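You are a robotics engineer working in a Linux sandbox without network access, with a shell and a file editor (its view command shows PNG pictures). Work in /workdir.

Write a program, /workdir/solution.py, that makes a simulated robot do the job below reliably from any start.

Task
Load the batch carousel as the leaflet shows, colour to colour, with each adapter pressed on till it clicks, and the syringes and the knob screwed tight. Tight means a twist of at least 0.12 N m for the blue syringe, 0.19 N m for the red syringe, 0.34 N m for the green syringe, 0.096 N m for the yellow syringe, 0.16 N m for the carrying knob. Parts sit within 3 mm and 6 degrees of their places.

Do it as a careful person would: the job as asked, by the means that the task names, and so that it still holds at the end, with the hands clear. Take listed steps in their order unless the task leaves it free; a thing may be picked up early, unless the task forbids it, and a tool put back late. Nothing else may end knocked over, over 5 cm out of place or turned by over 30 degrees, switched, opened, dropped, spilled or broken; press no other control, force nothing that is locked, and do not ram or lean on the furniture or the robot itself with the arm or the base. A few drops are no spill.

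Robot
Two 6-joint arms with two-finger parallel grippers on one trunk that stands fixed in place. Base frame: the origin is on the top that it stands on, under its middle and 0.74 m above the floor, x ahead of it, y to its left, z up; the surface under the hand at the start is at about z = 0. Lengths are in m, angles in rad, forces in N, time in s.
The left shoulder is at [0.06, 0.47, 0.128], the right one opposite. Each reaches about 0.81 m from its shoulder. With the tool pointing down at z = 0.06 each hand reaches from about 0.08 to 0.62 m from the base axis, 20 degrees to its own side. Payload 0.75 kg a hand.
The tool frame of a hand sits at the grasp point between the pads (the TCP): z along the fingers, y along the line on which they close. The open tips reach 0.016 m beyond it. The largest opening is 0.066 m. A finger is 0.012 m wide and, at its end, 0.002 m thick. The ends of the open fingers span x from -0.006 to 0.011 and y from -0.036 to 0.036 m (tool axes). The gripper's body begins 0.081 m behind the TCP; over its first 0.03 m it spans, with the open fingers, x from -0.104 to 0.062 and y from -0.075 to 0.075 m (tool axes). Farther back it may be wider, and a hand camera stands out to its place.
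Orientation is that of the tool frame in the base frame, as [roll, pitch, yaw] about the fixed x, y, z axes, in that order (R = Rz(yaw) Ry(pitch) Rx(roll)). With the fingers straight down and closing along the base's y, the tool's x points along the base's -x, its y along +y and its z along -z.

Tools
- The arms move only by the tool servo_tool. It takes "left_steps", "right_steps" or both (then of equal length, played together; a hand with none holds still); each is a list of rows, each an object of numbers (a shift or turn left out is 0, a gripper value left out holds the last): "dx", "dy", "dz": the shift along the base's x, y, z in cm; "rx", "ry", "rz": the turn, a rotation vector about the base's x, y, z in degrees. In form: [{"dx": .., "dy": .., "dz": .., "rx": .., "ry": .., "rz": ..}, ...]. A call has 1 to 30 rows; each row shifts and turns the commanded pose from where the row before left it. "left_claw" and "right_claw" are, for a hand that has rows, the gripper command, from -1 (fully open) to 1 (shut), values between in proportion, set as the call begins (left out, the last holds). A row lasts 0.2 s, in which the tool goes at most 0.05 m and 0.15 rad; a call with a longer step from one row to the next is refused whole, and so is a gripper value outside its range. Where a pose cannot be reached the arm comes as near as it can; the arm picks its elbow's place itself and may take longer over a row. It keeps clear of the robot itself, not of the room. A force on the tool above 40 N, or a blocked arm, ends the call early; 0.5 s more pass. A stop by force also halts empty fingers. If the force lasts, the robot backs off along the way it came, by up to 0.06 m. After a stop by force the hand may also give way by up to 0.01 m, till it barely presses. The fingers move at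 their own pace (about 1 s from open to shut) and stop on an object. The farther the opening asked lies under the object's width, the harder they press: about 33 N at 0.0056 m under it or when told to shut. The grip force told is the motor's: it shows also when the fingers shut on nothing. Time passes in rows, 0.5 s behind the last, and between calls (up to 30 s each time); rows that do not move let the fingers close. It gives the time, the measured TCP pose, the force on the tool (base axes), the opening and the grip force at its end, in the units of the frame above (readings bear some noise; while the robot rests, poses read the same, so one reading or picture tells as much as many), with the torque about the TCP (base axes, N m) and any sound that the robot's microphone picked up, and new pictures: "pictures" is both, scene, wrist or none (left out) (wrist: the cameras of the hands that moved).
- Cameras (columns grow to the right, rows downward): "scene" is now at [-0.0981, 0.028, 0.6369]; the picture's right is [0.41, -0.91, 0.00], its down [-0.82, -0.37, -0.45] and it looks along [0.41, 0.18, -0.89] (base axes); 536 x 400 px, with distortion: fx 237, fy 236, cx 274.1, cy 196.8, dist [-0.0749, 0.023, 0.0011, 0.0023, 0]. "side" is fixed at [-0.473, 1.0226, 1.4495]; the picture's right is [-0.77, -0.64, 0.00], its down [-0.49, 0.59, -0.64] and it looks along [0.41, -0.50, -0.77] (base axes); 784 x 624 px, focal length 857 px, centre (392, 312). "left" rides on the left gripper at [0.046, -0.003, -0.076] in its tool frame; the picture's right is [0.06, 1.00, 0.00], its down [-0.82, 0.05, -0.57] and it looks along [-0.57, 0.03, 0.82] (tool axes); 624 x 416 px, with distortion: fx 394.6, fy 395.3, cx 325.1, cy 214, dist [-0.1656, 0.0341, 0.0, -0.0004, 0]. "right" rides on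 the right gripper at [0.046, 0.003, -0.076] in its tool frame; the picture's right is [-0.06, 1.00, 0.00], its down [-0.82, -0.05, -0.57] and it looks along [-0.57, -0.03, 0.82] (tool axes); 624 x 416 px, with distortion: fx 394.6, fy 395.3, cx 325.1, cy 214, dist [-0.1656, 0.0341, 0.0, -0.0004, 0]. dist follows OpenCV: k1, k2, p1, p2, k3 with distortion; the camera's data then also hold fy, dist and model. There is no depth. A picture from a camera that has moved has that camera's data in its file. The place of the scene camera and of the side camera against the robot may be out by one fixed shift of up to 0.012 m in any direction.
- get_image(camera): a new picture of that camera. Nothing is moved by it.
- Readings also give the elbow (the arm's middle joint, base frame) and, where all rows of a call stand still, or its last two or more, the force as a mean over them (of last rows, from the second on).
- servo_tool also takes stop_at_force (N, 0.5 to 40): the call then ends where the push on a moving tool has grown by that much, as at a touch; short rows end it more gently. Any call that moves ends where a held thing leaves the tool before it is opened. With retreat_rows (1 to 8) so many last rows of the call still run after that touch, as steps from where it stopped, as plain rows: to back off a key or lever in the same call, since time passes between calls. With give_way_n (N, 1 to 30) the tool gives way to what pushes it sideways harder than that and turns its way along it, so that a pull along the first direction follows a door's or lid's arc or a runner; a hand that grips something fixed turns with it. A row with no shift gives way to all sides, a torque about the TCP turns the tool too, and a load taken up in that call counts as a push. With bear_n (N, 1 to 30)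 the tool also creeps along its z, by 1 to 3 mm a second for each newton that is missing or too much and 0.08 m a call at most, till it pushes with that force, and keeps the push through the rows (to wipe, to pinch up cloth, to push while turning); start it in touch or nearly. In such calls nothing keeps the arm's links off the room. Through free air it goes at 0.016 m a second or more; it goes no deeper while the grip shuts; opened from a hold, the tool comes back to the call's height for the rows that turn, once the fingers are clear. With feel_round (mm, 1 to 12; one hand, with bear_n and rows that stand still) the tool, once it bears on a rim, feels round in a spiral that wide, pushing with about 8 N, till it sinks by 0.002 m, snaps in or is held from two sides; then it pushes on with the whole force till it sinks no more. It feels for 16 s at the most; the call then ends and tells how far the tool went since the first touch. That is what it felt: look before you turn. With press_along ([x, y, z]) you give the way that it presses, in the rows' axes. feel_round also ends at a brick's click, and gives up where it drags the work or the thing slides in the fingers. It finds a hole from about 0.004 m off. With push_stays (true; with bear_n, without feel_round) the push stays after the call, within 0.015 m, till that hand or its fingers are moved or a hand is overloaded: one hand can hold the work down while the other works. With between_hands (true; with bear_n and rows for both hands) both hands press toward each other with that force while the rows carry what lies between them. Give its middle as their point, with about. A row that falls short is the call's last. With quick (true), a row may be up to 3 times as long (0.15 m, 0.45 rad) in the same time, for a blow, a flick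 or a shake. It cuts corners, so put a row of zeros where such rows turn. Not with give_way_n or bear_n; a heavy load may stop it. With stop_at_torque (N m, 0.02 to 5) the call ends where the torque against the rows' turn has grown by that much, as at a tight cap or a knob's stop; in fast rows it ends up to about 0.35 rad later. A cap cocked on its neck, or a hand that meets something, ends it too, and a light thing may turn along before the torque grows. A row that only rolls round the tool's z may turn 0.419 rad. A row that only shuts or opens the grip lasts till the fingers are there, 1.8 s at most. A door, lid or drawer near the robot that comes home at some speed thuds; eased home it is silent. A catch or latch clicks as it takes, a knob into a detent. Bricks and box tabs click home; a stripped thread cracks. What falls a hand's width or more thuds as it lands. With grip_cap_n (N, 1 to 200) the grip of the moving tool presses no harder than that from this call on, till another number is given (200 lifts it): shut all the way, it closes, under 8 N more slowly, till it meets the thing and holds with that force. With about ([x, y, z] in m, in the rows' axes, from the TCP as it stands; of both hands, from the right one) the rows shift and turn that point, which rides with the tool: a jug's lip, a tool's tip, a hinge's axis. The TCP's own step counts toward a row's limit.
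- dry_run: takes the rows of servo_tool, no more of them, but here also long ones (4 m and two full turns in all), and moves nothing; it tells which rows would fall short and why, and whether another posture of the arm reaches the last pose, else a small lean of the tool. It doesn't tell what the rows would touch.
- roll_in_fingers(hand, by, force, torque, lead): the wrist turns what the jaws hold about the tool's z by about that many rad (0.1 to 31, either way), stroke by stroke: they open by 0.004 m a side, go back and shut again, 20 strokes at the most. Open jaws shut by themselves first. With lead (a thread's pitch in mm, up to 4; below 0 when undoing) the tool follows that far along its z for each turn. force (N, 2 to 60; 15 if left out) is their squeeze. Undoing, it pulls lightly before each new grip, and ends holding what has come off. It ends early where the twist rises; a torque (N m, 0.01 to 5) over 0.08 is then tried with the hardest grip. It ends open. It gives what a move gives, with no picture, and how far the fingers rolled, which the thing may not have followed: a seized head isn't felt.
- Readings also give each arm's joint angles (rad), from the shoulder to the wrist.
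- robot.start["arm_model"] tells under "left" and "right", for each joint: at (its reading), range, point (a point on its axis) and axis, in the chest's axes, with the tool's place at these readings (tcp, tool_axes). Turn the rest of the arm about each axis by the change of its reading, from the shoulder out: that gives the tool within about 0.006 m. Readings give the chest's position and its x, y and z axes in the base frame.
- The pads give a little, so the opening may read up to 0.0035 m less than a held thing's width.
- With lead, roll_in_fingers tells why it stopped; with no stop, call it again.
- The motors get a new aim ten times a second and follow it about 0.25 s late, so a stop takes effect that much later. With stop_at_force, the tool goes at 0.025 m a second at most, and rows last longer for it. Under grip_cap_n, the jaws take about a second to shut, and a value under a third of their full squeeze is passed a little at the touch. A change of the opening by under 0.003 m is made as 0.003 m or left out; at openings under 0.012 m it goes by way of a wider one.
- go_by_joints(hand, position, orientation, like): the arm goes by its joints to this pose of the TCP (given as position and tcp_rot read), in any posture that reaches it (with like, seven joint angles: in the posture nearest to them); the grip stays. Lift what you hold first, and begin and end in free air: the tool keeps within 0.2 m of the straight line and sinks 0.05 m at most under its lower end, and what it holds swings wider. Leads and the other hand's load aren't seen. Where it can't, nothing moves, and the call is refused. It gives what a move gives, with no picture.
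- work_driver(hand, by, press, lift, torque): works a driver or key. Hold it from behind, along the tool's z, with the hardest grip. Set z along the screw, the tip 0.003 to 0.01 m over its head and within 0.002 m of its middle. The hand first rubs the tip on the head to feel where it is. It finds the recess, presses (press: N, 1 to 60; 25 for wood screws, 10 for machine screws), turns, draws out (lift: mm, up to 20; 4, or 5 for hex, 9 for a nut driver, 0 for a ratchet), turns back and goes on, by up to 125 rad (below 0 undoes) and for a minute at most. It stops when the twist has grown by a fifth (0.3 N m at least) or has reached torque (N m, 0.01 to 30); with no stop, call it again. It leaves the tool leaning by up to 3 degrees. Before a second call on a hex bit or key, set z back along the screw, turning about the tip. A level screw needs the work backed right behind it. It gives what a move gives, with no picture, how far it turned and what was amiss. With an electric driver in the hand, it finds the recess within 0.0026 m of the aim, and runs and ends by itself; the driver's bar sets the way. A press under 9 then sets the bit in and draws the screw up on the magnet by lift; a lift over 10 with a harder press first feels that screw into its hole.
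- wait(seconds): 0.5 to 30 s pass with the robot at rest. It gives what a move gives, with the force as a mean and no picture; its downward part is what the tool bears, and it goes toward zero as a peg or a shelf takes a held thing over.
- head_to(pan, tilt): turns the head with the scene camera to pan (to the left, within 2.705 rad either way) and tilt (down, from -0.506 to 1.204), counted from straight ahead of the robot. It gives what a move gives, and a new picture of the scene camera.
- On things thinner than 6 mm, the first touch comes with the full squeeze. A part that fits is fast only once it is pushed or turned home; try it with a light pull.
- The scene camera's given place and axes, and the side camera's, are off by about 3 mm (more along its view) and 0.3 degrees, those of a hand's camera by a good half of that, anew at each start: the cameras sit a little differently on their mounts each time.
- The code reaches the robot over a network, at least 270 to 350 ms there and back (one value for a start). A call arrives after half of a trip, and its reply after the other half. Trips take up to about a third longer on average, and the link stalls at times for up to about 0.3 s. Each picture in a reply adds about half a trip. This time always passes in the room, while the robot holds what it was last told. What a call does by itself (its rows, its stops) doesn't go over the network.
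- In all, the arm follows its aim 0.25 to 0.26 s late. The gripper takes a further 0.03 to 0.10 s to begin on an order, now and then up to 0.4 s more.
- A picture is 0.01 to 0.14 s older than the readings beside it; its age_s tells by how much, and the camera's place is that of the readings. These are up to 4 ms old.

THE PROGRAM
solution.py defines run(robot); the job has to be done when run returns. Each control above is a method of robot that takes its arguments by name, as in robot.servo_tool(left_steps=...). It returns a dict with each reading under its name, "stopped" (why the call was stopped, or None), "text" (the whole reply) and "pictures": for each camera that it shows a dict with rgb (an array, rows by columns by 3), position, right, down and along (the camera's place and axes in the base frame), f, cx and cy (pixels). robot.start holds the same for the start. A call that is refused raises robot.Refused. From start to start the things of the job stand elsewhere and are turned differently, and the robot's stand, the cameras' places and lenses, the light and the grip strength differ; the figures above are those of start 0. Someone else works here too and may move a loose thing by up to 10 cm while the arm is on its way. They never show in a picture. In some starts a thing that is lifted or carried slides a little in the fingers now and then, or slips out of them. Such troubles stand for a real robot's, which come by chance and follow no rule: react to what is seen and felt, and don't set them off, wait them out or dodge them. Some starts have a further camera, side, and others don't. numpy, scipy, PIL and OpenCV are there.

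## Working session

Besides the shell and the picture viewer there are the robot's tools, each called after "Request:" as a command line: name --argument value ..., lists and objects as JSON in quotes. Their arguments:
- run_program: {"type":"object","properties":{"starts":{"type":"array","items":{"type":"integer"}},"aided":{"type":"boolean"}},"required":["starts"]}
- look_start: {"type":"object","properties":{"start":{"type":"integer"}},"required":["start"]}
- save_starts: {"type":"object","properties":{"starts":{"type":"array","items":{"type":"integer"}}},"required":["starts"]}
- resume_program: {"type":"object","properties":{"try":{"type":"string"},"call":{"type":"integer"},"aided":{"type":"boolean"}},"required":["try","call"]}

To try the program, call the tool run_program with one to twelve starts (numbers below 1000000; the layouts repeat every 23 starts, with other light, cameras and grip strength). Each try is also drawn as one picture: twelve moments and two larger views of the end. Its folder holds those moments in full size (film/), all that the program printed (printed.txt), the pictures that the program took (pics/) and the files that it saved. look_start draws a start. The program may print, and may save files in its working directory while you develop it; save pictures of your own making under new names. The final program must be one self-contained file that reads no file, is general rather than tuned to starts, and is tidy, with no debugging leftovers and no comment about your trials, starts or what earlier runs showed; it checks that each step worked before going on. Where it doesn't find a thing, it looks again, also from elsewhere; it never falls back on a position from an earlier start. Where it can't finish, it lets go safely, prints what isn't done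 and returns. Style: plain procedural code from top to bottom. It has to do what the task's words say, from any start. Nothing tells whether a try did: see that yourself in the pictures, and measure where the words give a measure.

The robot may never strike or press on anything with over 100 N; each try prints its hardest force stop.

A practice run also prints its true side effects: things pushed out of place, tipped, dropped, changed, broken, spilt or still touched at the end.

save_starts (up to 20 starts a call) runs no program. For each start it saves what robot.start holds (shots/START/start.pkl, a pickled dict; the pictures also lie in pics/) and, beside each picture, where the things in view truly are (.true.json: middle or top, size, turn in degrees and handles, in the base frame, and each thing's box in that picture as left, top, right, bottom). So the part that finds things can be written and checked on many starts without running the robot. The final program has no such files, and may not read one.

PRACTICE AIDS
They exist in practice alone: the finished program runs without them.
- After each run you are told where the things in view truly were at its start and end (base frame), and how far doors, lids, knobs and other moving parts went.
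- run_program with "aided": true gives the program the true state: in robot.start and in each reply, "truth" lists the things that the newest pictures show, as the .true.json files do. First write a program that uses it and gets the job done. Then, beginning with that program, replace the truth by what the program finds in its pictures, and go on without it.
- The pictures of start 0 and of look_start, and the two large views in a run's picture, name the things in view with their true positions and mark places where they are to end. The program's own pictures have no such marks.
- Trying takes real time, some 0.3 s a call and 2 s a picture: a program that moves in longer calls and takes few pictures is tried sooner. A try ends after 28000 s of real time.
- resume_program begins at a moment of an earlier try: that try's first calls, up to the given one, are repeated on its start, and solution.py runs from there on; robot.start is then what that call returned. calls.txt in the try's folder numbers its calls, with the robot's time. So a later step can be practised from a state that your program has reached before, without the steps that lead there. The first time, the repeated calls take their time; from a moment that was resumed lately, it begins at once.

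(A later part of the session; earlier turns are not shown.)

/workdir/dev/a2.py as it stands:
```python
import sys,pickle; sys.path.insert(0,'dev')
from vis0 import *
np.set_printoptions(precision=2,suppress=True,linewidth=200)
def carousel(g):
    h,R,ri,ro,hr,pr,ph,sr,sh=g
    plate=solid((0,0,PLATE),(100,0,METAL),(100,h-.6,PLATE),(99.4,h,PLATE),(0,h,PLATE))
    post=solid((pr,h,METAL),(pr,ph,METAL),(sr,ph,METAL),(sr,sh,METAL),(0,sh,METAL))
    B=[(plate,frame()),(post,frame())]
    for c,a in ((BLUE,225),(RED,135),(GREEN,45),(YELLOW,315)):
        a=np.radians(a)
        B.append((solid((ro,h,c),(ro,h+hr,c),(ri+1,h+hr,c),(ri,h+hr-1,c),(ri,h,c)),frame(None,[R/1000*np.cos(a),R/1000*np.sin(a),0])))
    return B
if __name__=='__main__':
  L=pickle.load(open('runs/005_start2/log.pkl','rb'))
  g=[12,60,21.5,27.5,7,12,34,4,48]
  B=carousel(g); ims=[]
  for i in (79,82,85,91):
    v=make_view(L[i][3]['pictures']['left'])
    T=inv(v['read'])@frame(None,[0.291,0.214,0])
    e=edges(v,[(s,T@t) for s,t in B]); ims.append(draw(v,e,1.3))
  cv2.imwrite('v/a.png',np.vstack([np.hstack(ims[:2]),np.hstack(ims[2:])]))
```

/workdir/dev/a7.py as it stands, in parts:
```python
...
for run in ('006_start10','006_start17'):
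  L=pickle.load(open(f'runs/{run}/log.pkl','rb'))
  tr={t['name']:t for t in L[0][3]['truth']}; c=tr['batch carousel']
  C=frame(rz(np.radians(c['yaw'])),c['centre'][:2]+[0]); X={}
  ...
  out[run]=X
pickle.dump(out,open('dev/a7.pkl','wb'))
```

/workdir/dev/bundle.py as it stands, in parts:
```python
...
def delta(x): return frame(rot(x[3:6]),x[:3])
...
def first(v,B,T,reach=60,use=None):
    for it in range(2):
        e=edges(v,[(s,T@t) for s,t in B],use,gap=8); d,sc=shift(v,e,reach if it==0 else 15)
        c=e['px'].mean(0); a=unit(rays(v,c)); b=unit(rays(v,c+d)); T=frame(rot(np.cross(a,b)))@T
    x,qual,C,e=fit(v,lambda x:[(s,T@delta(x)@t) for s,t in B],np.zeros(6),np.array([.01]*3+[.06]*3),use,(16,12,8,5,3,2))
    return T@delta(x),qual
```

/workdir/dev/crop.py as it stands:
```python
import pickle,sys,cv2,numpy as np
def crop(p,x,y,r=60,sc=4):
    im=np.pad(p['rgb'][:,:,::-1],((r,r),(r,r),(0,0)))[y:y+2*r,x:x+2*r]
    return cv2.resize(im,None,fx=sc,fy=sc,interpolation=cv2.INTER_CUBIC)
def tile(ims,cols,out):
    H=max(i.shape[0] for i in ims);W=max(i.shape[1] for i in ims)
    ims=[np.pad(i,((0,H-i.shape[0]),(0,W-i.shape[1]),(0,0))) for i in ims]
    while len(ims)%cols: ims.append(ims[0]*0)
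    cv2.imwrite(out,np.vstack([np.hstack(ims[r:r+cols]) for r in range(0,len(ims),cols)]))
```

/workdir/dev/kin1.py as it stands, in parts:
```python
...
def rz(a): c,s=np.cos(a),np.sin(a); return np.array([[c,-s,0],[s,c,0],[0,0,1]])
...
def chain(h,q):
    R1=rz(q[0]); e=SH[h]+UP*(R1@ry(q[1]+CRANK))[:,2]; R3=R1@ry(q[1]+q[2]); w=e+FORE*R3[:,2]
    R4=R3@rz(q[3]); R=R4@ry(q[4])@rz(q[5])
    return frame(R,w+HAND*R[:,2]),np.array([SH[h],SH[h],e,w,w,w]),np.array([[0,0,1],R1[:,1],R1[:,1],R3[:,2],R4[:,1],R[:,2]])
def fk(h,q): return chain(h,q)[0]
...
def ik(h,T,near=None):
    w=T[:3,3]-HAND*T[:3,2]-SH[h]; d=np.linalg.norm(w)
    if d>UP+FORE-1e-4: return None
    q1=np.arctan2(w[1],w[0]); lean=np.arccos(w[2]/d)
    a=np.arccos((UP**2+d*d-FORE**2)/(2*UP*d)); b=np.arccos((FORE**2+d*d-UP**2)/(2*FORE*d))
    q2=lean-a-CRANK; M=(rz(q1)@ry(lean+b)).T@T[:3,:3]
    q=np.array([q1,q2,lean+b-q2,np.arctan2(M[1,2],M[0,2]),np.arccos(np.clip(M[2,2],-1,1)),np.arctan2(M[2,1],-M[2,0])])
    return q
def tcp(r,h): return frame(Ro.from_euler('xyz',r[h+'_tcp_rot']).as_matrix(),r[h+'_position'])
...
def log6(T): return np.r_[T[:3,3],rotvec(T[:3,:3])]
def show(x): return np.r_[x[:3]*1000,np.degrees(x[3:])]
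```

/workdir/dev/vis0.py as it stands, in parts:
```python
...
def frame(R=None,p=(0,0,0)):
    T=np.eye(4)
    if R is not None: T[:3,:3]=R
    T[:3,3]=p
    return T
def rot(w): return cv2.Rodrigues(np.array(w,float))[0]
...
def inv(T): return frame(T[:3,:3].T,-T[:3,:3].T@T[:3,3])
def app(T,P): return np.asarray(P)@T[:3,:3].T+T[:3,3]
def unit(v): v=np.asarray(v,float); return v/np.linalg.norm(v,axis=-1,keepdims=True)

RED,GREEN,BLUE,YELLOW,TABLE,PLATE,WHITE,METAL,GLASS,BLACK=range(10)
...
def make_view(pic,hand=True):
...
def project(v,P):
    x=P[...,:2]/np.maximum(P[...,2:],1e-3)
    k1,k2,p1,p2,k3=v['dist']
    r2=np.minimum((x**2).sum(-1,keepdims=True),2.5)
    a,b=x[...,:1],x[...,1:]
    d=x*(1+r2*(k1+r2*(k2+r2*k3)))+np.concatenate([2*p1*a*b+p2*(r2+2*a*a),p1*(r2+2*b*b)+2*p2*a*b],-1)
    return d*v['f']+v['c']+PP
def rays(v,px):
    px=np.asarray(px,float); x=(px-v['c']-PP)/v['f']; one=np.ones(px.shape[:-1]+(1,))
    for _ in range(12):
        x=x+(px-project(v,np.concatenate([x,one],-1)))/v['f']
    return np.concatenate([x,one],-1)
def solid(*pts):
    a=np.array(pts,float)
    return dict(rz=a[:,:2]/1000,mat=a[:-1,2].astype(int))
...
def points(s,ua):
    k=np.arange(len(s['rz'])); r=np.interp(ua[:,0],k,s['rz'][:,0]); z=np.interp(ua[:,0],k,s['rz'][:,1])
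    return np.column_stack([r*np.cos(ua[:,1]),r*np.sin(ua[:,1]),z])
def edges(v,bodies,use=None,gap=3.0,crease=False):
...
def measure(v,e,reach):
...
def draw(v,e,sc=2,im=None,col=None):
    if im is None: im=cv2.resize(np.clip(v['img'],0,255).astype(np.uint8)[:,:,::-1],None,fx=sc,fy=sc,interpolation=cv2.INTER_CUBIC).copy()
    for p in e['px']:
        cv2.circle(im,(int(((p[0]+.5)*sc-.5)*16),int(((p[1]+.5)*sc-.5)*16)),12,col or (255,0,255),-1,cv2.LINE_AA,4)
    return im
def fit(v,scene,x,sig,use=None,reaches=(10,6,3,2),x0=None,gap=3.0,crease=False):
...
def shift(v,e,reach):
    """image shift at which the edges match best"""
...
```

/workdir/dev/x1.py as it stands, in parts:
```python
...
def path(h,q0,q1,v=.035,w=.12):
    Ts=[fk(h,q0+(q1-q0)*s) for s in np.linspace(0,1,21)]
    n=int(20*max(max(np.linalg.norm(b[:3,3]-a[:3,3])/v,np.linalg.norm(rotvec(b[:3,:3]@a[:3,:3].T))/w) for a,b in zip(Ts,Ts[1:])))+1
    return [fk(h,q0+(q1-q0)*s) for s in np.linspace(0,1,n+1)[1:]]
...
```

View /workdir/v/m.png

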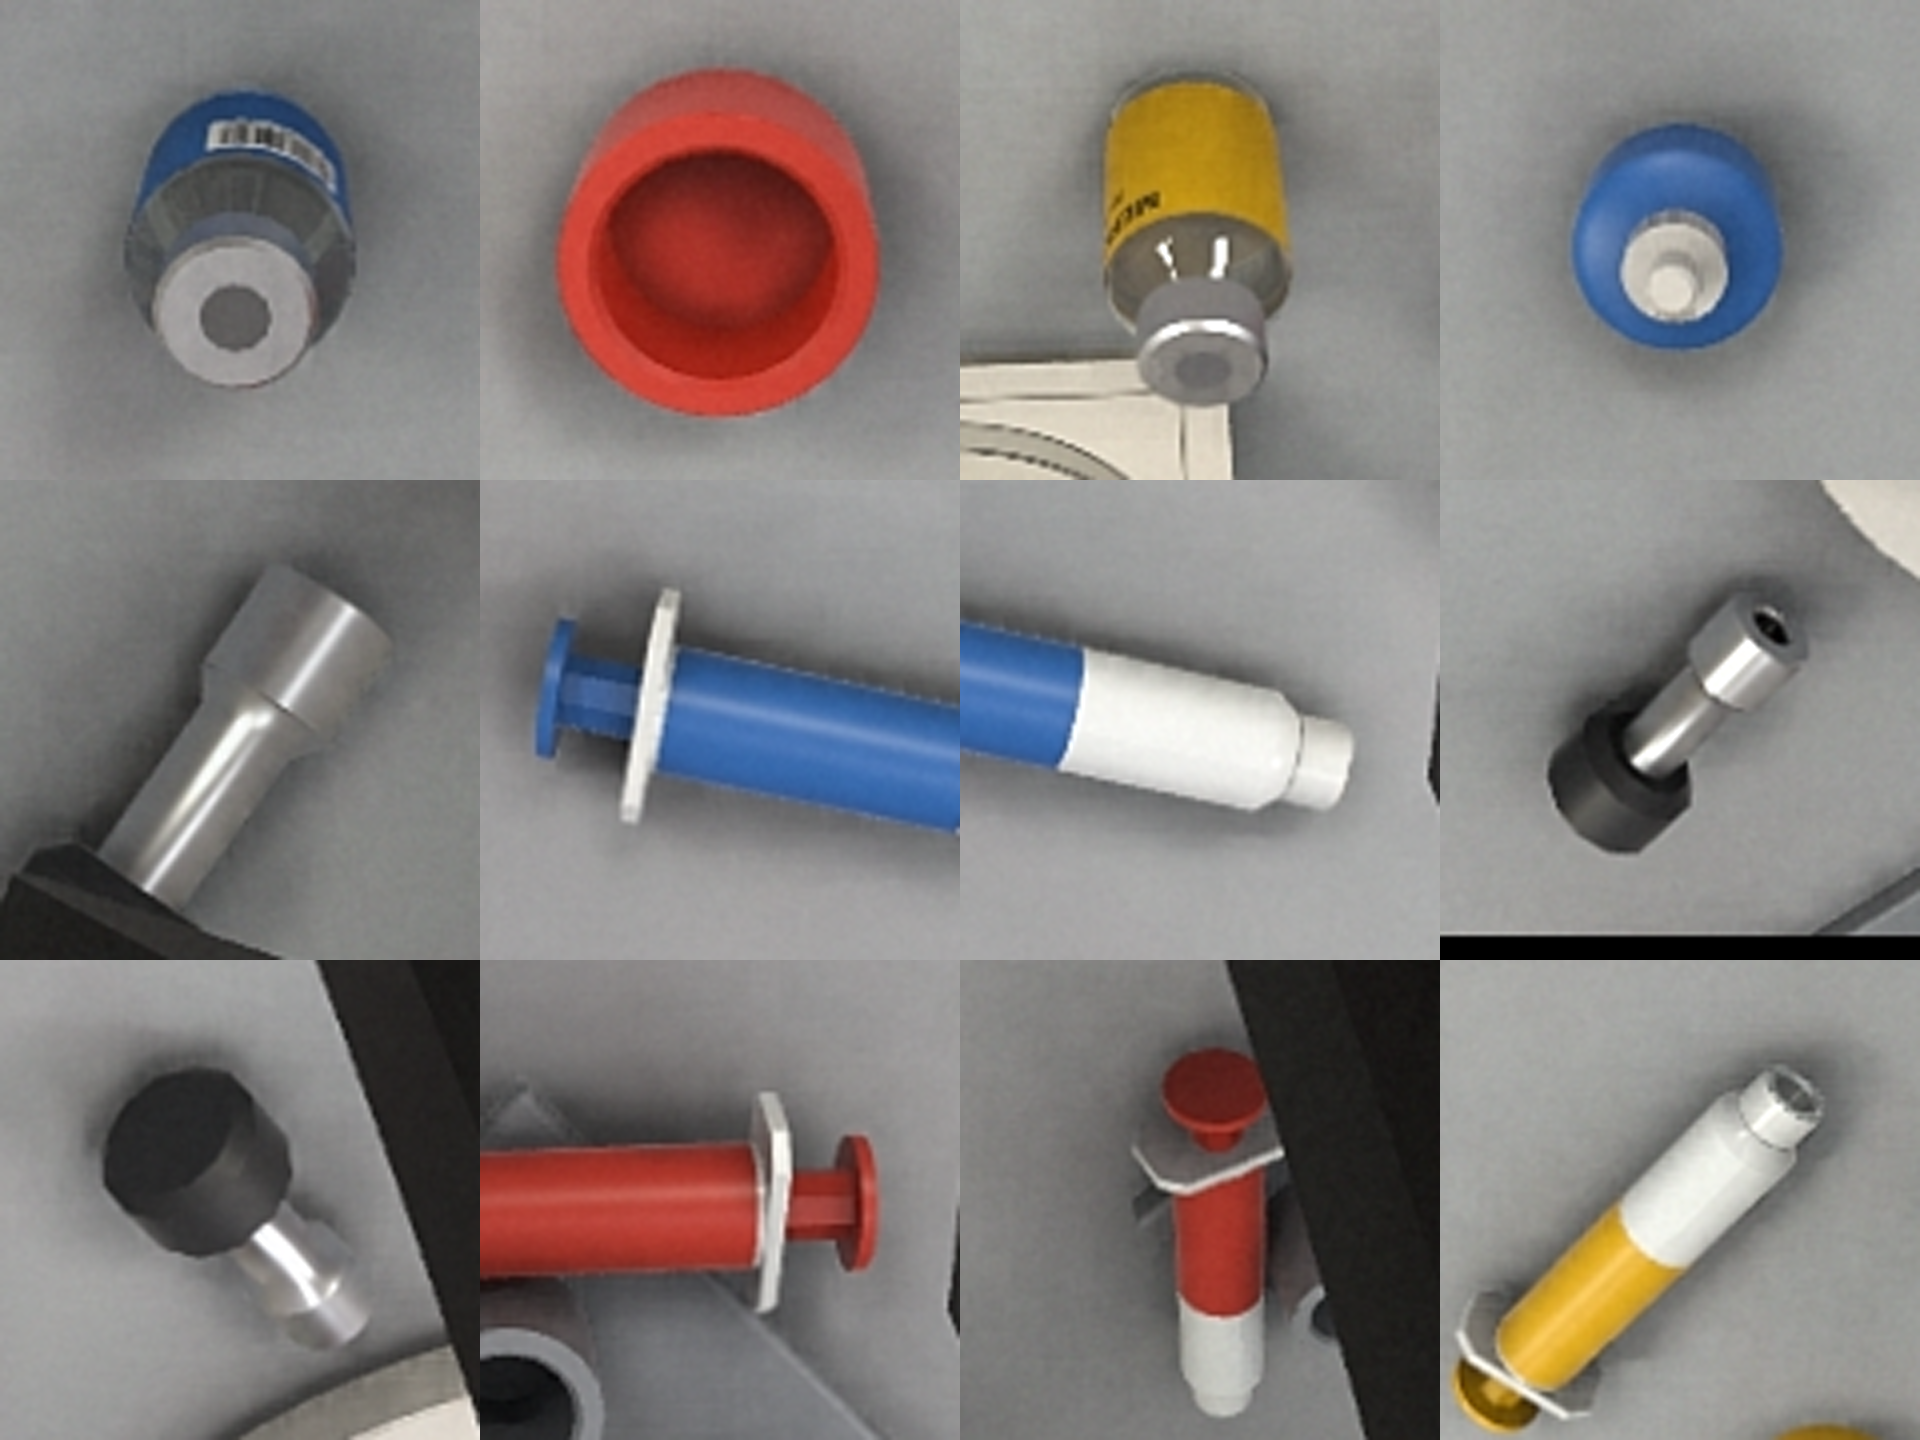

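```bash
cd /workdir; cat > dev/a8.py <<'E'
import sys; sys.path.insert(0,'dev')
from kin1 import *
from crop import tile
X=pickle.load(open('dev/a7.pkl','rb'))
COL=dict(red=RED,green=GREEN,blue=BLUE,yellow=YELLOW)
def campose(h,x,Tt,M):
    q=ik(h,Tt); return fk(h,q+x[:6])@delta(x[6:12])@M
def cup(c,g): R,H,ri=g; return solid((0,0,c),(R,0,c),(R,H,c),(ri,H,c),(ri,3,c),(0,3,c))
def vial(c,g):
    R,z0,z1,z2,z3,rc,z4,rs=g
    return solid((0,0,GLASS),(R,0,GLASS),(R,z0,c),(R,z1,GLASS),(R,z2,GLASS),(8,z3,GLASS),(8,z4,METAL),(rc,z4,METAL),(rc,57,METAL),(rs,57,GLASS),(0,57,GLASS))
def adapter(c,g):
    R,h1,h2,rb,hb,rs=g
    return solid((0,0,c),(R,0,c),(R,h1,c),(rb,h2,WHITE),(rb,hb,WHITE),(rs,hb,WHITE),(rs,29,WHITE),(0,29,WHITE))
G=dict(cup=(cup,[21,24,16],[1,1,1]),vial=(vial,[15,3,33,38,45,10,50,4.5],[1,2,2,2,2,1,2,1]),adapter=(adapter,[14.5,12,16,6.5,22,3],[1,3,3,1,3,1]))
from a2 import carousel
B=carousel([16,66.3,21.93,27.81,7.47,12,32,4,48])
obs={k:[] for k in G}
for run in X:
    L=pickle.load(open(f'runs/{run}/log.pkl','rb')); tr={t['name']:t for t in L[0][3]['truth']}; x=X[run]['left']
    c=tr['batch carousel']; C=frame(rz(np.radians(c['yaw'])),c['centre'][:2]+[0]); sh=(C@delta(x[12:])-C)[:3,3]
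    for i,(n,tag,k,r) in enumerate(L):
        if i and 'left' in r.get('pictures',{}):
            v=make_view(r['pictures']['left']); W=campose('left',x,tcp(r,'left'),inv(tcp(r,'left'))@v['read'])
            for name,t in tr.items():
                kind=name.split()[-1]
                if kind not in G: continue
                p=np.array(t['centre'][:2]+[0])+sh; T=inv(W)@frame(None,p); px=project(v,app(T,[[0,0,.015]]))[0]
                if not(40<px[0]<584 and 35<px[1]<380 and 0<T[2,3]<.33): continue
                if v['free'][int(px[1]),int(px[0])]<30: continue
                col=COL[name.split()[0]]; s=G[kind][0](col,G[kind][1])
                xx,q,_,e=fit(v,lambda y:[(s,T@frame(None,[y[0],y[1],0]))],np.zeros(2),np.array([.01,.01]),None,(12,8,5,3))
                print(run,i,name,(xx*1000).round(1),round(q,2),p.round(2))
                if q>.3: obs[kind].append((v,T@frame(None,[xx[0],xx[1],0]),col))
def bundle2(O,model,g,gs,its=(4,3,2,2,2),psig=np.array([.003,.003,.0005,.003,.003,.003]),crease=False):
    g=np.array(g,float); g0=g.copy(); gs=np.array(gs,float); ps=psig; Ts=[o[1] for o in O]; D=np.zeros((len(O),6))
    for reach in its:
        Hg=np.eye(len(g)); bg=(g-g0)/gs; keep=[]; tot=[]
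        for (v,T0,c),d in zip(O,D):
            e=edges(v,[(model(c,g),T0@delta(d))],crease=crease,gap=2); q,w=measure(v,e,reach)
            res=lambda g,d:((project(v,app(T0@delta(d),points(model(c,g),e['ua'])))-q)*e['n']).sum(1)
            r=res(g,d); Jg=np.column_stack([res(g+a,d)-r for a in np.diag(gs*1e-3)])*1e3
            Jp=np.column_stack([res(g,d+a)-r for a in np.diag(ps*1e-3)])*1e3
            ww=w/(1+(r/(reach/2.5))**2)**2
            Hp=Jp.T@(Jp*ww[:,None])+np.eye(6); C=Jg.T@(Jp*ww[:,None]); bp=Jp.T@(ww*r)+d/ps
            Hg+=Jg.T@(Jg*ww[:,None])-C@np.linalg.solve(Hp,C.T); bg+=Jg.T@(ww*r)-C@np.linalg.solve(Hp,bp)
            keep.append((Hp,C,bp)); tot.append(np.median(np.abs(r[w>0])))
        dg=-np.linalg.solve(Hg,bg); g=g+dg*gs
        D=np.array([d-np.linalg.solve(Hp,bp+C.T@dg)*ps for d,(Hp,C,bp) in zip(D,keep)])
        print(g,'res',np.mean(tot))
    return g,[o[1]@delta(d) for o,d in zip(O,D)]
def cut(v,s,T,crease=False,r=55,sc=4):
    e=edges(v,[(s,T)],crease=crease); im=draw(v,e,sc); c=project(v,app(T,[[0,0,s['rz'][:,1].mean()]]))[0].astype(int)
    return np.pad(im,((r*sc,r*sc),(r*sc,r*sc),(0,0)))[c[1]*sc:(c[1]+2*r)*sc,c[0]*sc:(c[0]+2*r)*sc]
ims=[]
for kind in G:
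    print(kind,len(obs[kind])); g,Ts=bundle2(obs[kind],*G[kind],crease=True)
    for (v,_,c),T in list(zip(obs[kind],Ts))[::max(1,len(Ts)//4)][:4]: ims.append(cut(v,G[kind][0](c,g),T,True))
tile(ims,4,'v/m.png')
E
python3 dev/a8.py
```

```text
006_start10 2 blue vial adapter [-1.1  2.5] 0.8 [0.19 0.05 0.  ]
006_start10 4 red vial cup [3.5 0.8] 0.69 [0.36 0.37 0.  ]
006_start10 8 red vial adapter [-1.   4.5] 0.86 [0.14 0.12 0.  ]
006_start10 10 blue vial [1.3 2.2] 0.51 [0.24 0.38 0.  ]
006_start10 10 red vial cup [3.7 0.8] 0.71 [0.36 0.37 0.  ]
006_start10 11 red vial cup [3.4 0.8] 0.68 [0.36 0.37 0.  ]
006_start10 11 yellow vial [ 4.4 -1.2] 0.46 [0.47 0.39 0.  ]
006_start10 12 yellow vial cup [0.2 3.8] 0.62 [0.17 0.18 0.  ]
006_start10 12 blue vial adapter [-1.7  4.4] 0.83 [0.19 0.05 0.  ]
006_start10 12 red vial adapter [-1.3  5.5] 0.82 [0.14 0.12 0.  ]
006_start10 13 blue vial adapter [-1.5  3.3] 0.88 [0.19 0.05 0.  ]
006_start10 13 green vial adapter [-3.4  3.8] 0.81 [ 0.25 -0.03  0.  ]
006_start10 13 yellow vial adapter [-4.4  5.1] 0.83 [ 0.25 -0.12  0.  ]
006_start10 14 yellow vial cup [-0.9  4.1] 0.73 [0.17 0.18 0.  ]
006_start10 14 blue vial adapter [-1.9  4. ] 0.84 [0.19 0.05 0.  ]
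006_start10 14 red vial adapter [-1.6  5.1] 0.86 [0.14 0.12 0.  ]
006_start10 14 green vial adapter [-4.1  4.5] 0.81 [ 0.25 -0.03  0.  ]
006_start10 15 green vial adapter [-3.2  2.9] 0.82 [ 0.25 -0.03  0.  ]
006_start10 15 yellow vial adapter [-4.2  4.1] 0.84 [ 0.25 -0.12  0.  ]
006_start17 4 blue vial [-3.  -1.2] 0.47 [0.22 0.3  0.  ]
006_start17 4 red vial [-1.9 -0.9] 0.59 [0.41 0.38 0.  ]
006_start17 10 blue vial cup [-2.6 -0.4] 0.73 [0.31 0.38 0.  ]
006_start17 10 red vial cup [-2.5 -0.5] 0.7 [0.32 0.45 0.  ]
006_start17 10 red vial [1.1 0.3] 0.43 [0.41 0.38 0.  ]
006_start17 11 blue vial cup [-2.6 -0. ] 0.71 [0.31 0.38 0.  ]
006_start17 11 blue vial [-1.5 -0.8] 0.45 [0.22 0.3  0.  ]
006_start17 12 red vial cup [-2.4 -1. ] 0.69 [0.32 0.45 0.  ]
006_start17 12 red vial [ 1.4 -1.3] 0.41 [0.41 0.38 0.  ]
006_start17 12 green vial [-0.4  0.1] 0.4 [0.37 0.48 0.  ]
006_start17 13 red vial [-1.2 -0.3] 0.5 [0.41 0.38 0.  ]
006_start17 14 green vial [-1.7 -0.3] 0.5 [0.37 0.48 0.  ]
006_start17 15 yellow vial cup [ 0.7 -0.6] 0.63 [0.2  0.22 0.  ]
006_start17 16 blue vial cup [-2.6 -0.4] 0.72 [0.31 0.38 0.  ]
006_start17 16 red vial [2.9 0.3] 0.57 [0.41 0.38 0.  ]
006_start17 16 yellow vial [-1.1 -1.2] 0.45 [0.24 0.37 0.  ]
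006_start17 17 red vial adapter [3.6 1.3] 0.84 [ 0.33 -0.07  0.  ]
006_start17 17 green vial adapter [2.5 0.6] 0.73 [0.31 0.   0.  ]
006_start17 18 yellow vial adapter [ 1.4 -1.2] 0.81 [0.18 0.1  0.  ]
cup 11
[20.87 22.55 15.96] res 0.8012110514744325
[20.92 22.08 15.92] res 0.3034733185873203
[20.94 21.94 15.89] res 0.2657542200231399
[20.96 21.86 15.86] res 0.2571967901087961
[20.97 21.82 15.84] res 0.2615307947797864
vial 12
[15.08  2.92 33.74 37.61 44.96  9.83 50.96  4.38] res 1.097118667210414
[15.13  3.21 34.15 37.47 44.55  9.74 51.4   4.34] res 0.7549093197649365
[15.18  3.37 34.29 37.28 44.23  9.71 51.56  4.32] res 0.599137991120282
[15.2   3.4  34.53 37.11 43.92  9.67 51.74  4.3 ] res 0.5808305398147722
[15.21  3.38 35.04 37.04 43.85  9.64 52.15  4.29] res 0.5599914292925555
adapter 15
[14.23 13.51 15.72  6.92 21.47  2.89] res 0.5355295873442311
[14.22 13.58 15.72  6.94 21.45  2.97] res 0.15006940423631177
[14.24 13.5  15.64  6.95 21.4   3.07] res 0.15460488406142045
[14.25 13.46 15.61  6.95 21.39  3.17] res 0.13910516804209572
[14.25 13.44 15.6   6.95 21.39  3.24] res 0.1363707655300427
```

View /workdir/v/m.png

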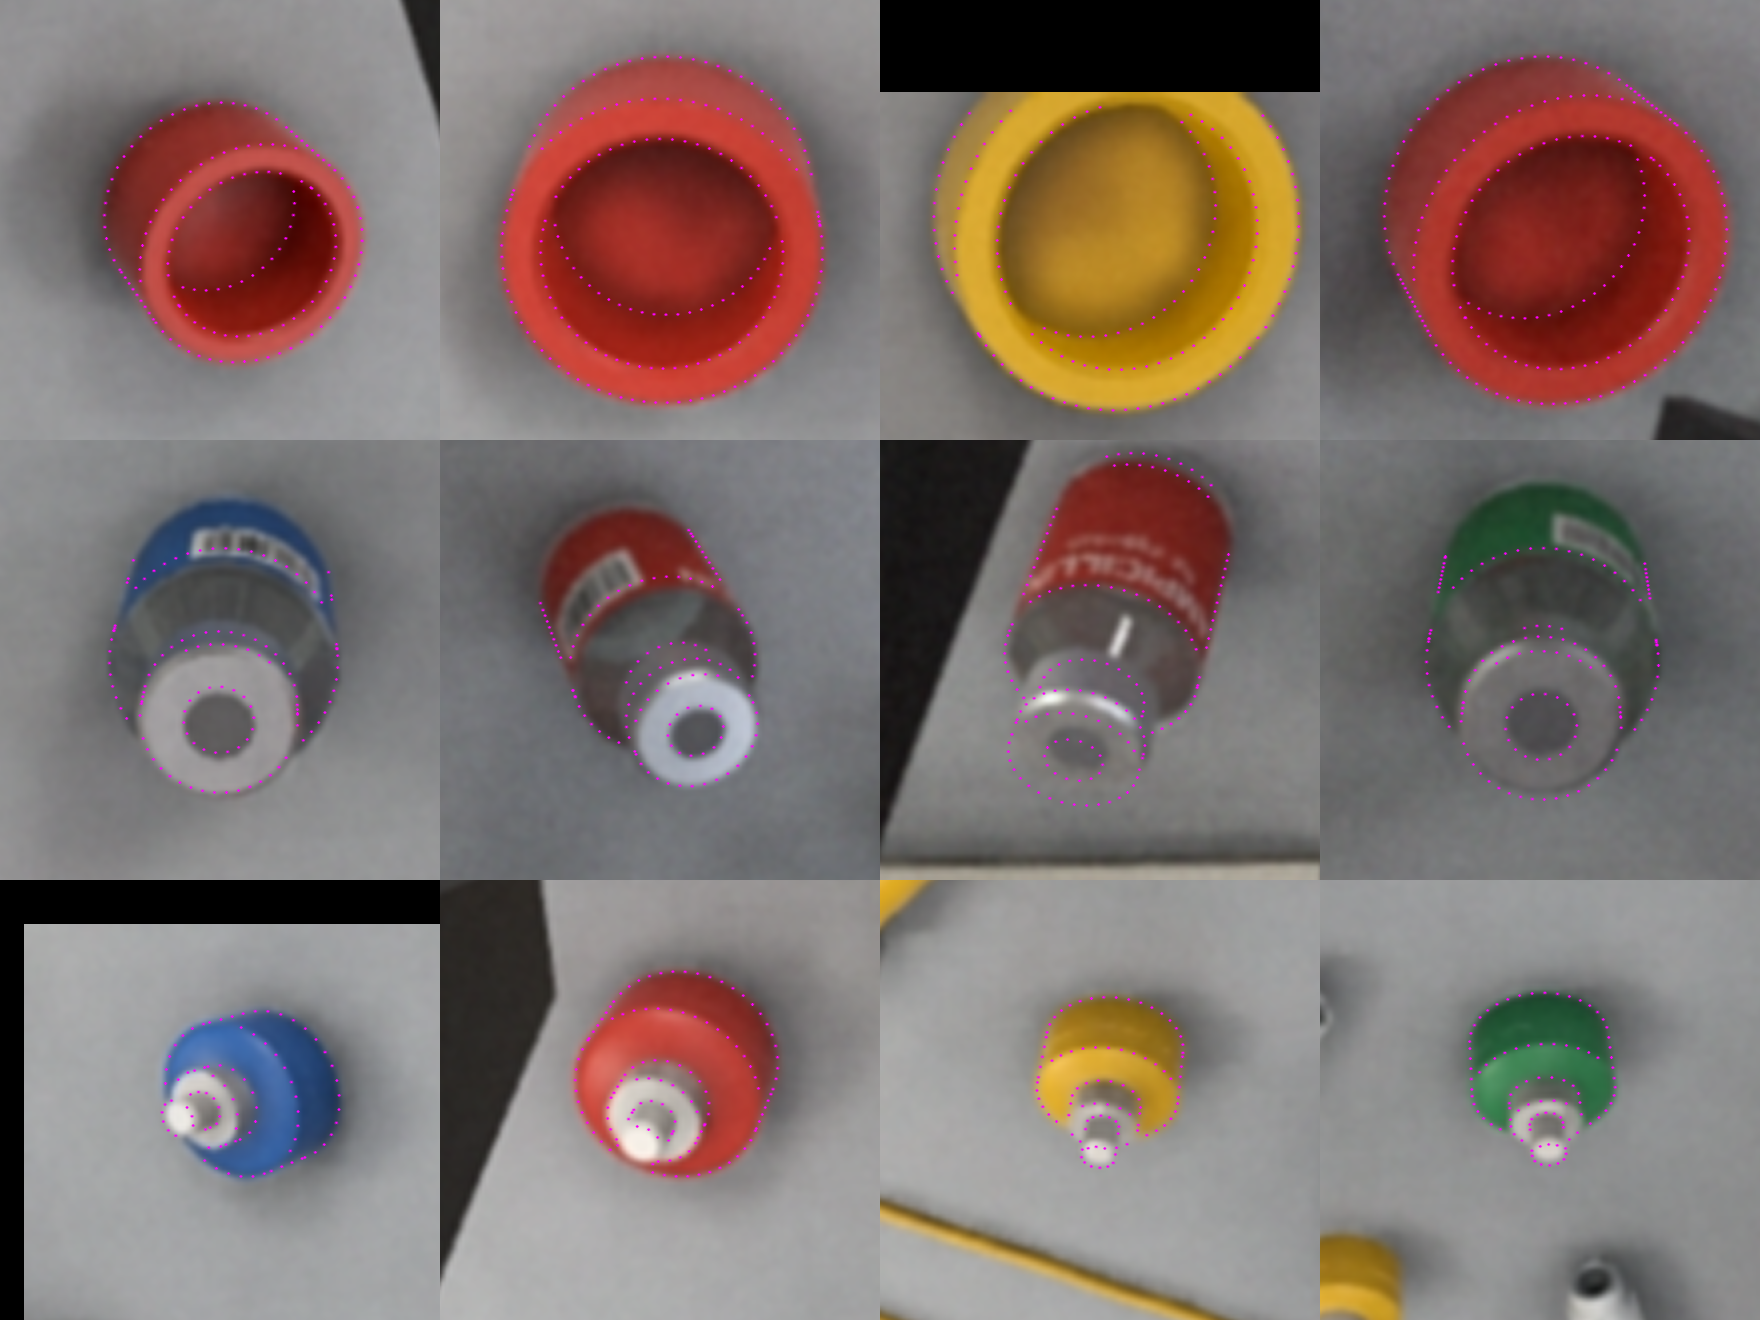

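```bash
cd /workdir; cat > dev/a9.py <<'E'
import sys; sys.path.insert(0,'dev')
from kin1 import *
from a2 import carousel
from scipy.optimize import least_squares
X=pickle.load(open('dev/a7.pkl','rb'))
COL=dict(red=RED,green=GREEN,blue=BLUE,yellow=YELLOW)
def campose(h,x,Tt,M):
    q=ik(h,Tt); return fk(h,q+x[:6])@delta(x[6:12])@M
def cup(c): return solid((0,0,c),(19,0,c),(21,2,c),(21,24,c),(17.5,24,c),(15.9,22,c),(15.9,3,c),(0,3,c))
def adapter(c): return solid((0,0,c),(14.25,0,c),(14.25,13.5,c),(7,15.6,WHITE),(7,21.4,WHITE),(3.2,21.4,WHITE),(3.2,29,WHITE),(0,29,WHITE))
G=dict(cup=cup,adapter=adapter)
B=carousel([16,66.3,21.93,27.81,7.47,12,32,4,48])
out={}
for run in X:
  L=pickle.load(open(f'runs/{run}/log.pkl','rb')); tr={t['name']:t for t in L[0][3]['truth']}
  for h in ('left','right'):
    x=X[run][h]; O=[]
    c=tr['batch carousel']; C=frame(rz(np.radians(c['yaw'])),c['centre'][:2]+[0]); sh=(C@delta(X[run]['left'][12:])-C)[:3,3]
    for i,(n,tag,k,r) in enumerate(L):
        if i and h in r.get('pictures',{}):
            v=make_view(r['pictures'][h]); Tt=tcp(r,h); M=inv(Tt)@v['read']; W=campose(h,x,Tt,M)
            if tag=='cal':
                T,q=first(v,B,inv(v['read'])@C)
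                if q>.8: O.append((i,'car',Tt,M,T,C))
            for name,t in tr.items():
                kind=name.split()[-1]
                if kind not in G: continue
                p=np.array(t['centre'][:2]+[0]); T=inv(W)@frame(None,p+sh); px=project(v,app(T,[[0,0,.015]]))[0]
                if not(30<px[0]<594 and 25<px[1]<390 and 0<T[2,3]<.4): continue
                if v['free'][int(px[1]),int(px[0])]<25: continue
                s=G[kind](COL[name.split()[0]])
                e=edges(v,[(s,T)],gap=5); d,sc=shift(v,e,30); cc=e['px'].mean(0); T=frame(rot(np.cross(unit(rays(v,cc)),unit(rays(v,cc+d)))))@T
                xx,q,Cv,e=fit(v,lambda y:[(s,frame(None,y)@T)],np.zeros(3),np.array([.01,.01,.01]),None,(8,5,3,2))
                if q>.75: O.append((i,name,Tt,M,app(frame(None,xx)@T,[0,0,.012]),p+[0,0,.012]))
    out[run,h]=O; print(run,h,len(O))
pickle.dump(out,open('dev/a9.pkl','wb'))
E
python3 dev/a9.py; cat > dev/a10.py <<'E'
import sys; sys.path.insert(0,'dev')
from kin1 import *
from scipy.optimize import least_squares
D=pickle.load(open('dev/a9.pkl','rb'))
def grav(h,q):
    T,P,W=chain(h,q); cm=[(P[1]+P[2])/2,(P[2]+P[3])/2,P[3]+.09*T[:3,2]]; m=[.8,.6,.7]
    t=np.zeros(6)
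    for j in range(6):
        for k in range(3):
            if j<=(1,3,5)[k]: t[j]+=W[j]@np.cross(cm[k]-P[j],[0,0,-9.8*m[k]])
    return t
for (run,h),O in D.items():
  print(run,h)
  for label,so,sb,sg in (('off',[.05]*6,0,0),('off+base',[.05]*6,.01,0),('off+sag',[.05]*6,0,.02),('all',[.05]*6,.01,.02)):
    sig=np.r_[so,[.002]*3,[.003]*3,[sb]*3,[sg]*6,.008,.0004,.0004]+1e-9
    def res(x,pr=True):
        x=x*sig; A=[];Bb=[]
        for i,name,Tt,M,m,tr in O:
            q=ik(h,Tt); W=frame(None,x[12:15])@fk(h,q+x[:6]+x[15:21]*grav(h,q))@delta(x[6:12])@M
            if name=='car': A.append(log6(inv(tr@frame(rz(x[21]),[x[22],x[23],0]))@W@m))
            else:
                p=app(inv(W),tr); u=unit(m); d=p-m; Bb.append(np.r_[(d-u*(u@d))[:2],u@d])
        A=np.array(A);Bb=np.array(Bb)
        return np.r_[(A/([.0004]*3+[.002]*3)).ravel(),(Bb/[.0005,.0005,.003]).ravel(),x/sig] if pr else (A,Bb)
    s=least_squares(res,np.zeros(len(sig))); x=s.x*sig; A,Bb=res(s.x,False)
    print(f'  {label:9s} cost {s.cost:6.1f} car',show(np.sqrt((A**2).mean(0))),'pts',np.sqrt((Bb**2).mean(0))*1000,'off',np.degrees(x[:6]),'mount',show(x[6:12]),'base',x[12:15]*1000,'sag',x[15:21]*1000)
E
python3 dev/a10.py
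```

```text
006_start10 left 27
006_start10 right 13
006_start17 left 20
006_start17 right 7
006_start10 left
  off       cost   92.1 car [0.27 0.14 0.3  0.23 0.25 0.04] pts [0.64 0.89 1.6 ] off [ 1.21 -0.02  0.09 -2.72  0.76 -3.97] mount [-1.33 -0.02 -0.82 -0.   -0.15 -0.01] base [ 0.  0. -0.] sag [ 0.  0.  0. -0. -0.  0.]
  off+base  cost   51.5 car [0.31 0.24 0.46 0.21 0.16 0.03] pts [0.41 0.55 1.36] off [ 0.9   0.02 -0.08 -2.8   0.8  -4.22] mount [-1.65 -0.16 -0.35 -0.01 -0.11 -0.02] base [1.65 2.59 0.03] sag [ 0.  0.  0. -0. -0. -0.]
  off+sag   cost   83.9 car [0.26 0.14 0.36 0.22 0.22 0.08] pts [0.65 0.81 1.44] off [ 1.2  -0.29  0.03 -2.72  0.59 -3.99] mount [-1.44 -0.02 -1.32 -0.   -0.11 -0.01] base [-0.  0.  0.] sag [ 0.    0.75  1.57 -2.22 -4.99 -0.  ]
  all       cost   46.2 car [0.3  0.27 0.45 0.19 0.12 0.04] pts [0.39 0.53 1.36] off [ 0.88 -0.15 -0.88 -2.81  0.71 -4.24] mount [-1.7  -0.18 -2.02 -0.01 -0.1  -0.02] base [ 1.81  2.51 -1.71] sag [  0.     0.3    5.78  -6.37 -13.28   0.  ]
006_start10 right
  off       cost  108.5 car [0.82 1.19 0.47 0.31 0.26 0.04] pts [1.42 0.87 2.05] off [-1.16  0.13 -0.37  0.62  2.88 -5.13] mount [-0.58 -0.03 -1.7  -0.14  0.11 -0.02] base [ 0.  0. -0.] sag [-0. -0.  0. -0.  0. -0.]
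  off+base  cost   38.5 car [0.48 0.62 0.37 0.12 0.11 0.07] pts [0.68 0.79 1.22] off [-0.19 -1.    0.63  0.64  3.02 -4.65] mount [-0.36  2.01 -2.7   0.    0.1  -0.02] base [12.21  1.13 -5.84] sag [ 0.  0.  0. -0.  0. -0.]
  off+sag   cost   90.5 car [0.65 1.19 0.36 0.3  0.25 0.03] pts [1.29 0.71 1.19] off [-1.19  1.49 -2.33  0.65  3.21 -5.18] mount [-0.34  0.1   0.36 -0.12  0.02 -0.02] base [ 0. -0. -0.] sag [-0.   -3.51  8.95 -3.92  8.16  0.  ]
  all       cost   26.8 car [0.46 0.52 0.33 0.09 0.11 0.08] pts [0.57 0.55 1.01] off [-0.17 -0.84 -0.49  0.61  2.51 -4.57] mount [-0.97  2.05  2.51  0.01  0.05 -0.02] base [11.53 -0.65 -0.99] sag [ -0.    -0.9    8.32 -11.38  21.86   0.  ]
006_start17 left
  off       cost  124.4 car [0.28 0.49 0.47 0.1  0.12 0.13] pts [1.09 1.43 2.57] off [-1.21 -0.12  0.5   1.94 -1.55 -3.4 ] mount [-0.97 -1.84 -2.36  0.15 -0.08 -0.01] base [-0. -0.  0.] sag [ 0.  0. -0.  0.  0. -0.]
  off+base  cost   23.0 car [0.22 0.14 0.36 0.1  0.12 0.03] pts [0.31 0.38 1.67] off [-0.61  0.28 -0.33  2.02 -1.11 -3.16] mount [-1.33 -1.5  -1.96  0.15 -0.01 -0.01] base [-5.71 -1.23 -1.37] sag [ 0.  0.  0. -0.  0.  0.]
  off+sag   cost  114.4 car [0.23 0.3  0.47 0.13 0.11 0.09] pts [1.08 1.43 2.5 ] off [-1.22 -0.39  0.11  1.95 -1.49 -3.39] mount [-1.11 -1.85 -1.66  0.15 -0.03 -0.01] base [-0. -0.  0.] sag [ 0.    0.53  2.58 10.41 -3.66  0.  ]
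  all       cost   21.8 car [0.23 0.14 0.26 0.11 0.12 0.04] pts [0.29 0.38 1.68] off [-0.59  0.4  -1.07  2.01 -1.2  -3.17] mount [-1.33 -1.51 -1.72  0.15 -0.02 -0.01] base [-5.88 -1.11 -0.61] sag [ 0.   -0.21  4.67  0.39 -4.29 -0.  ]
006_start17 right
  off       cost    7.4 car [0.   0.09 0.38 0.18 0.01 0.02] pts [0.26 0.44 1.97] off [ 0.19 -0.07  0.71 -0.13 -0.84 -0.66] mount [-1.91  0.73 -1.53  0.01  0.04 -0.  ] base [-0. -0.  0.] sag [ 0.  0.  0. -0. -0. -0.]
  off+base  cost    6.0 car [0.01 0.02 0.22 0.12 0.01 0.02] pts [0.35 0.37 2.18] off [ 0.23 -0.    0.65 -0.14 -0.77 -0.65] mount [-0.77 -0.4  -1.02  0.03  0.01 -0.  ] base [-0.35  1.31  1.45] sag [-0. -0.  0.  0. -0.  0.]
  off+sag   cost    2.6 car [0.02 0.05 0.01 0.05 0.02 0.02] pts [0.25 0.18 1.3 ] off [ 0.21  1.29 -1.11 -0.18 -0.16 -0.59] mount [-0.8   0.98  0.58  0.03  0.02 -0.  ] base [-0.  0. -0.] sag [-0.   -2.93  5.4  -0.28  5.86 -0.  ]
  all       cost    2.4 car [0.01 0.04 0.01 0.04 0.01 0.02] pts [0.25 0.18 1.35] off [ 0.18  1.39 -1.18 -0.19  0.03 -0.62] mount [-0.52  0.1   0.52  0.02  0.01 -0.  ] base [-1.06  0.57 -0.6 ] sag [ 0.   -2.99  4.37 -0.01  6.42 -0.  ]
```

```bash
cd /workdir; cat > dev/a11.py <<'E'
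import sys; sys.path.insert(0,'dev')
exec(open('dev/a8.py').read().split("G=dict")[0])
src=open('dev/a8.py').read(); exec(src[src.index('def bundle2'):src.index('ims=[]')])
from scipy.optimize import least_squares
def syringe(c,g):
    rc,z1,z2,R,z3,z4,z5,z6,rt,rr=g
    return solid((0,0,WHITE),(rc,0,WHITE),(rc,z1,WHITE),(R,z2,WHITE),(R,z3,c),(R,z4,WHITE),(12,z4,WHITE),(12,z5,WHITE),(rr,z5,c),(rr,z6,c),(rt,z6,c),(rt,98,c),(0,98,c))
def lying(p,az,tilt=0,mid=.049):
    R=rz(az)@ry(np.pi/2+tilt); return frame(R,np.array(p)-R[:,2]*mid)
g0=[6,8,11,8.5,38,83,85.5,95.5,8.5,4]
O=[]
for run,h,idx in (('006_start10','right',(60,61)),('006_start17','right',(59,60,61)),('006_start17','left',(17,18))):
    L=pickle.load(open(f'runs/{run}/log.pkl','rb')); tr={t['name']:t for t in L[0][3]['truth']}; x=X[run][h]
    c=tr['batch carousel']; C=frame(rz(np.radians(c['yaw'])),c['centre'][:2]+[0]); sh=(C@delta(X[run]['left'][12:])-C)[:3,3]
    for i in idx:
        r=L[i][3]; v=make_view(r['pictures'][h]); W=campose(h,x,tcp(r,h),inv(tcp(r,h))@v['read'])
        for name,t in tr.items():
            if 'syringe' not in name: continue
            p=np.array(t['centre'])+sh; px=project(v,app(inv(W),[p]))[0]
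            if not(60<px[0]<564 and 35<px[1]<380) or v['free'][int(px[1]),int(px[0])]<40: continue
            col=COL[name.split()[0]]; s=syringe(col,g0); best=(0,)
            for az in np.arange(4)*90+t['yaw']:
                sc=lambda y:[(s,inv(W)@lying(p+y[:3],np.radians(az)+y[3],y[4]))]
                xx,q,_,e=fit(v,sc,np.zeros(5),np.array([.01,.01,.001,.1,.03]),None,(16,12,8,5,3))
                if q>best[0]: best=(q,sc(xx)[0][1],az-t['yaw'],xx)
            print(run,i,name,best[0],best[2],best[3]*1000)
            if best[0]>.4: O.append((v,best[1],col))
g,Ts=bundle2(O,syringe,g0,[1,1,1,1,2,2,2,1,1,1],psig=np.array([.001,.001,.003,.02,.02,.003]))
tile([cut(v,syringe(c,g),T,False,110,3) for (v,_,c),T in list(zip(O,Ts))[:6]],3,'v/m.png')
E
python3 dev/a11.py
```

```text
006_start10 60 blue syringe 0.10144927536231885 180.0 [ 0.81  5.01  0.01 30.67 -1.14]
006_start10 61 red syringe 0.16990291262135923 90.0 [ -6.49  -2.92   0.19 -43.85   4.52]
006_start17 59 blue syringe 0.6481481481481481 180.0 [  0.33   5.06  -0.61  25.98 -54.93]
006_start17 59 green syringe 0.7307692307692307 270.0 [-0.17  3.57  0.16 10.45 -3.16]
006_start17 60 blue syringe 0.7556818181818182 180.0 [ -0.85   1.78  -1.19  26.4  -54.22]
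006_start17 61 blue syringe 0.703125 180.0 [ -0.6    1.45  -0.57  19.67 -62.63]
006_start17 61 green syringe 0.7649769585253456 270.0 [ -0.63   0.87  -0.16  16.55 -10.06]
006_start17 17 green syringe 0.7365591397849462 270.0 [  2.33   1.32  -0.5    4.69 -32.68]
[ 6.04  7.69 10.77  8.45 39.68 82.67 85.44 95.71  8.96  4.51] res 0.32009755645032034
[ 6.06  7.61 10.8   8.46 39.78 82.53 85.48 95.78  9.16  4.62] res 0.2572903533458542
[ 6.07  7.53 10.78  8.46 39.77 82.43 85.45 95.72  9.19  4.65] res 0.2285545622006612
[ 6.07  7.52 10.79  8.46 39.78 82.39 85.49 95.75  9.21  4.67] res 0.21488631834238628
[ 6.08  7.51 10.77  8.46 39.76 82.32 85.45 95.69  9.21  4.66] res 0.2086453874340357
```

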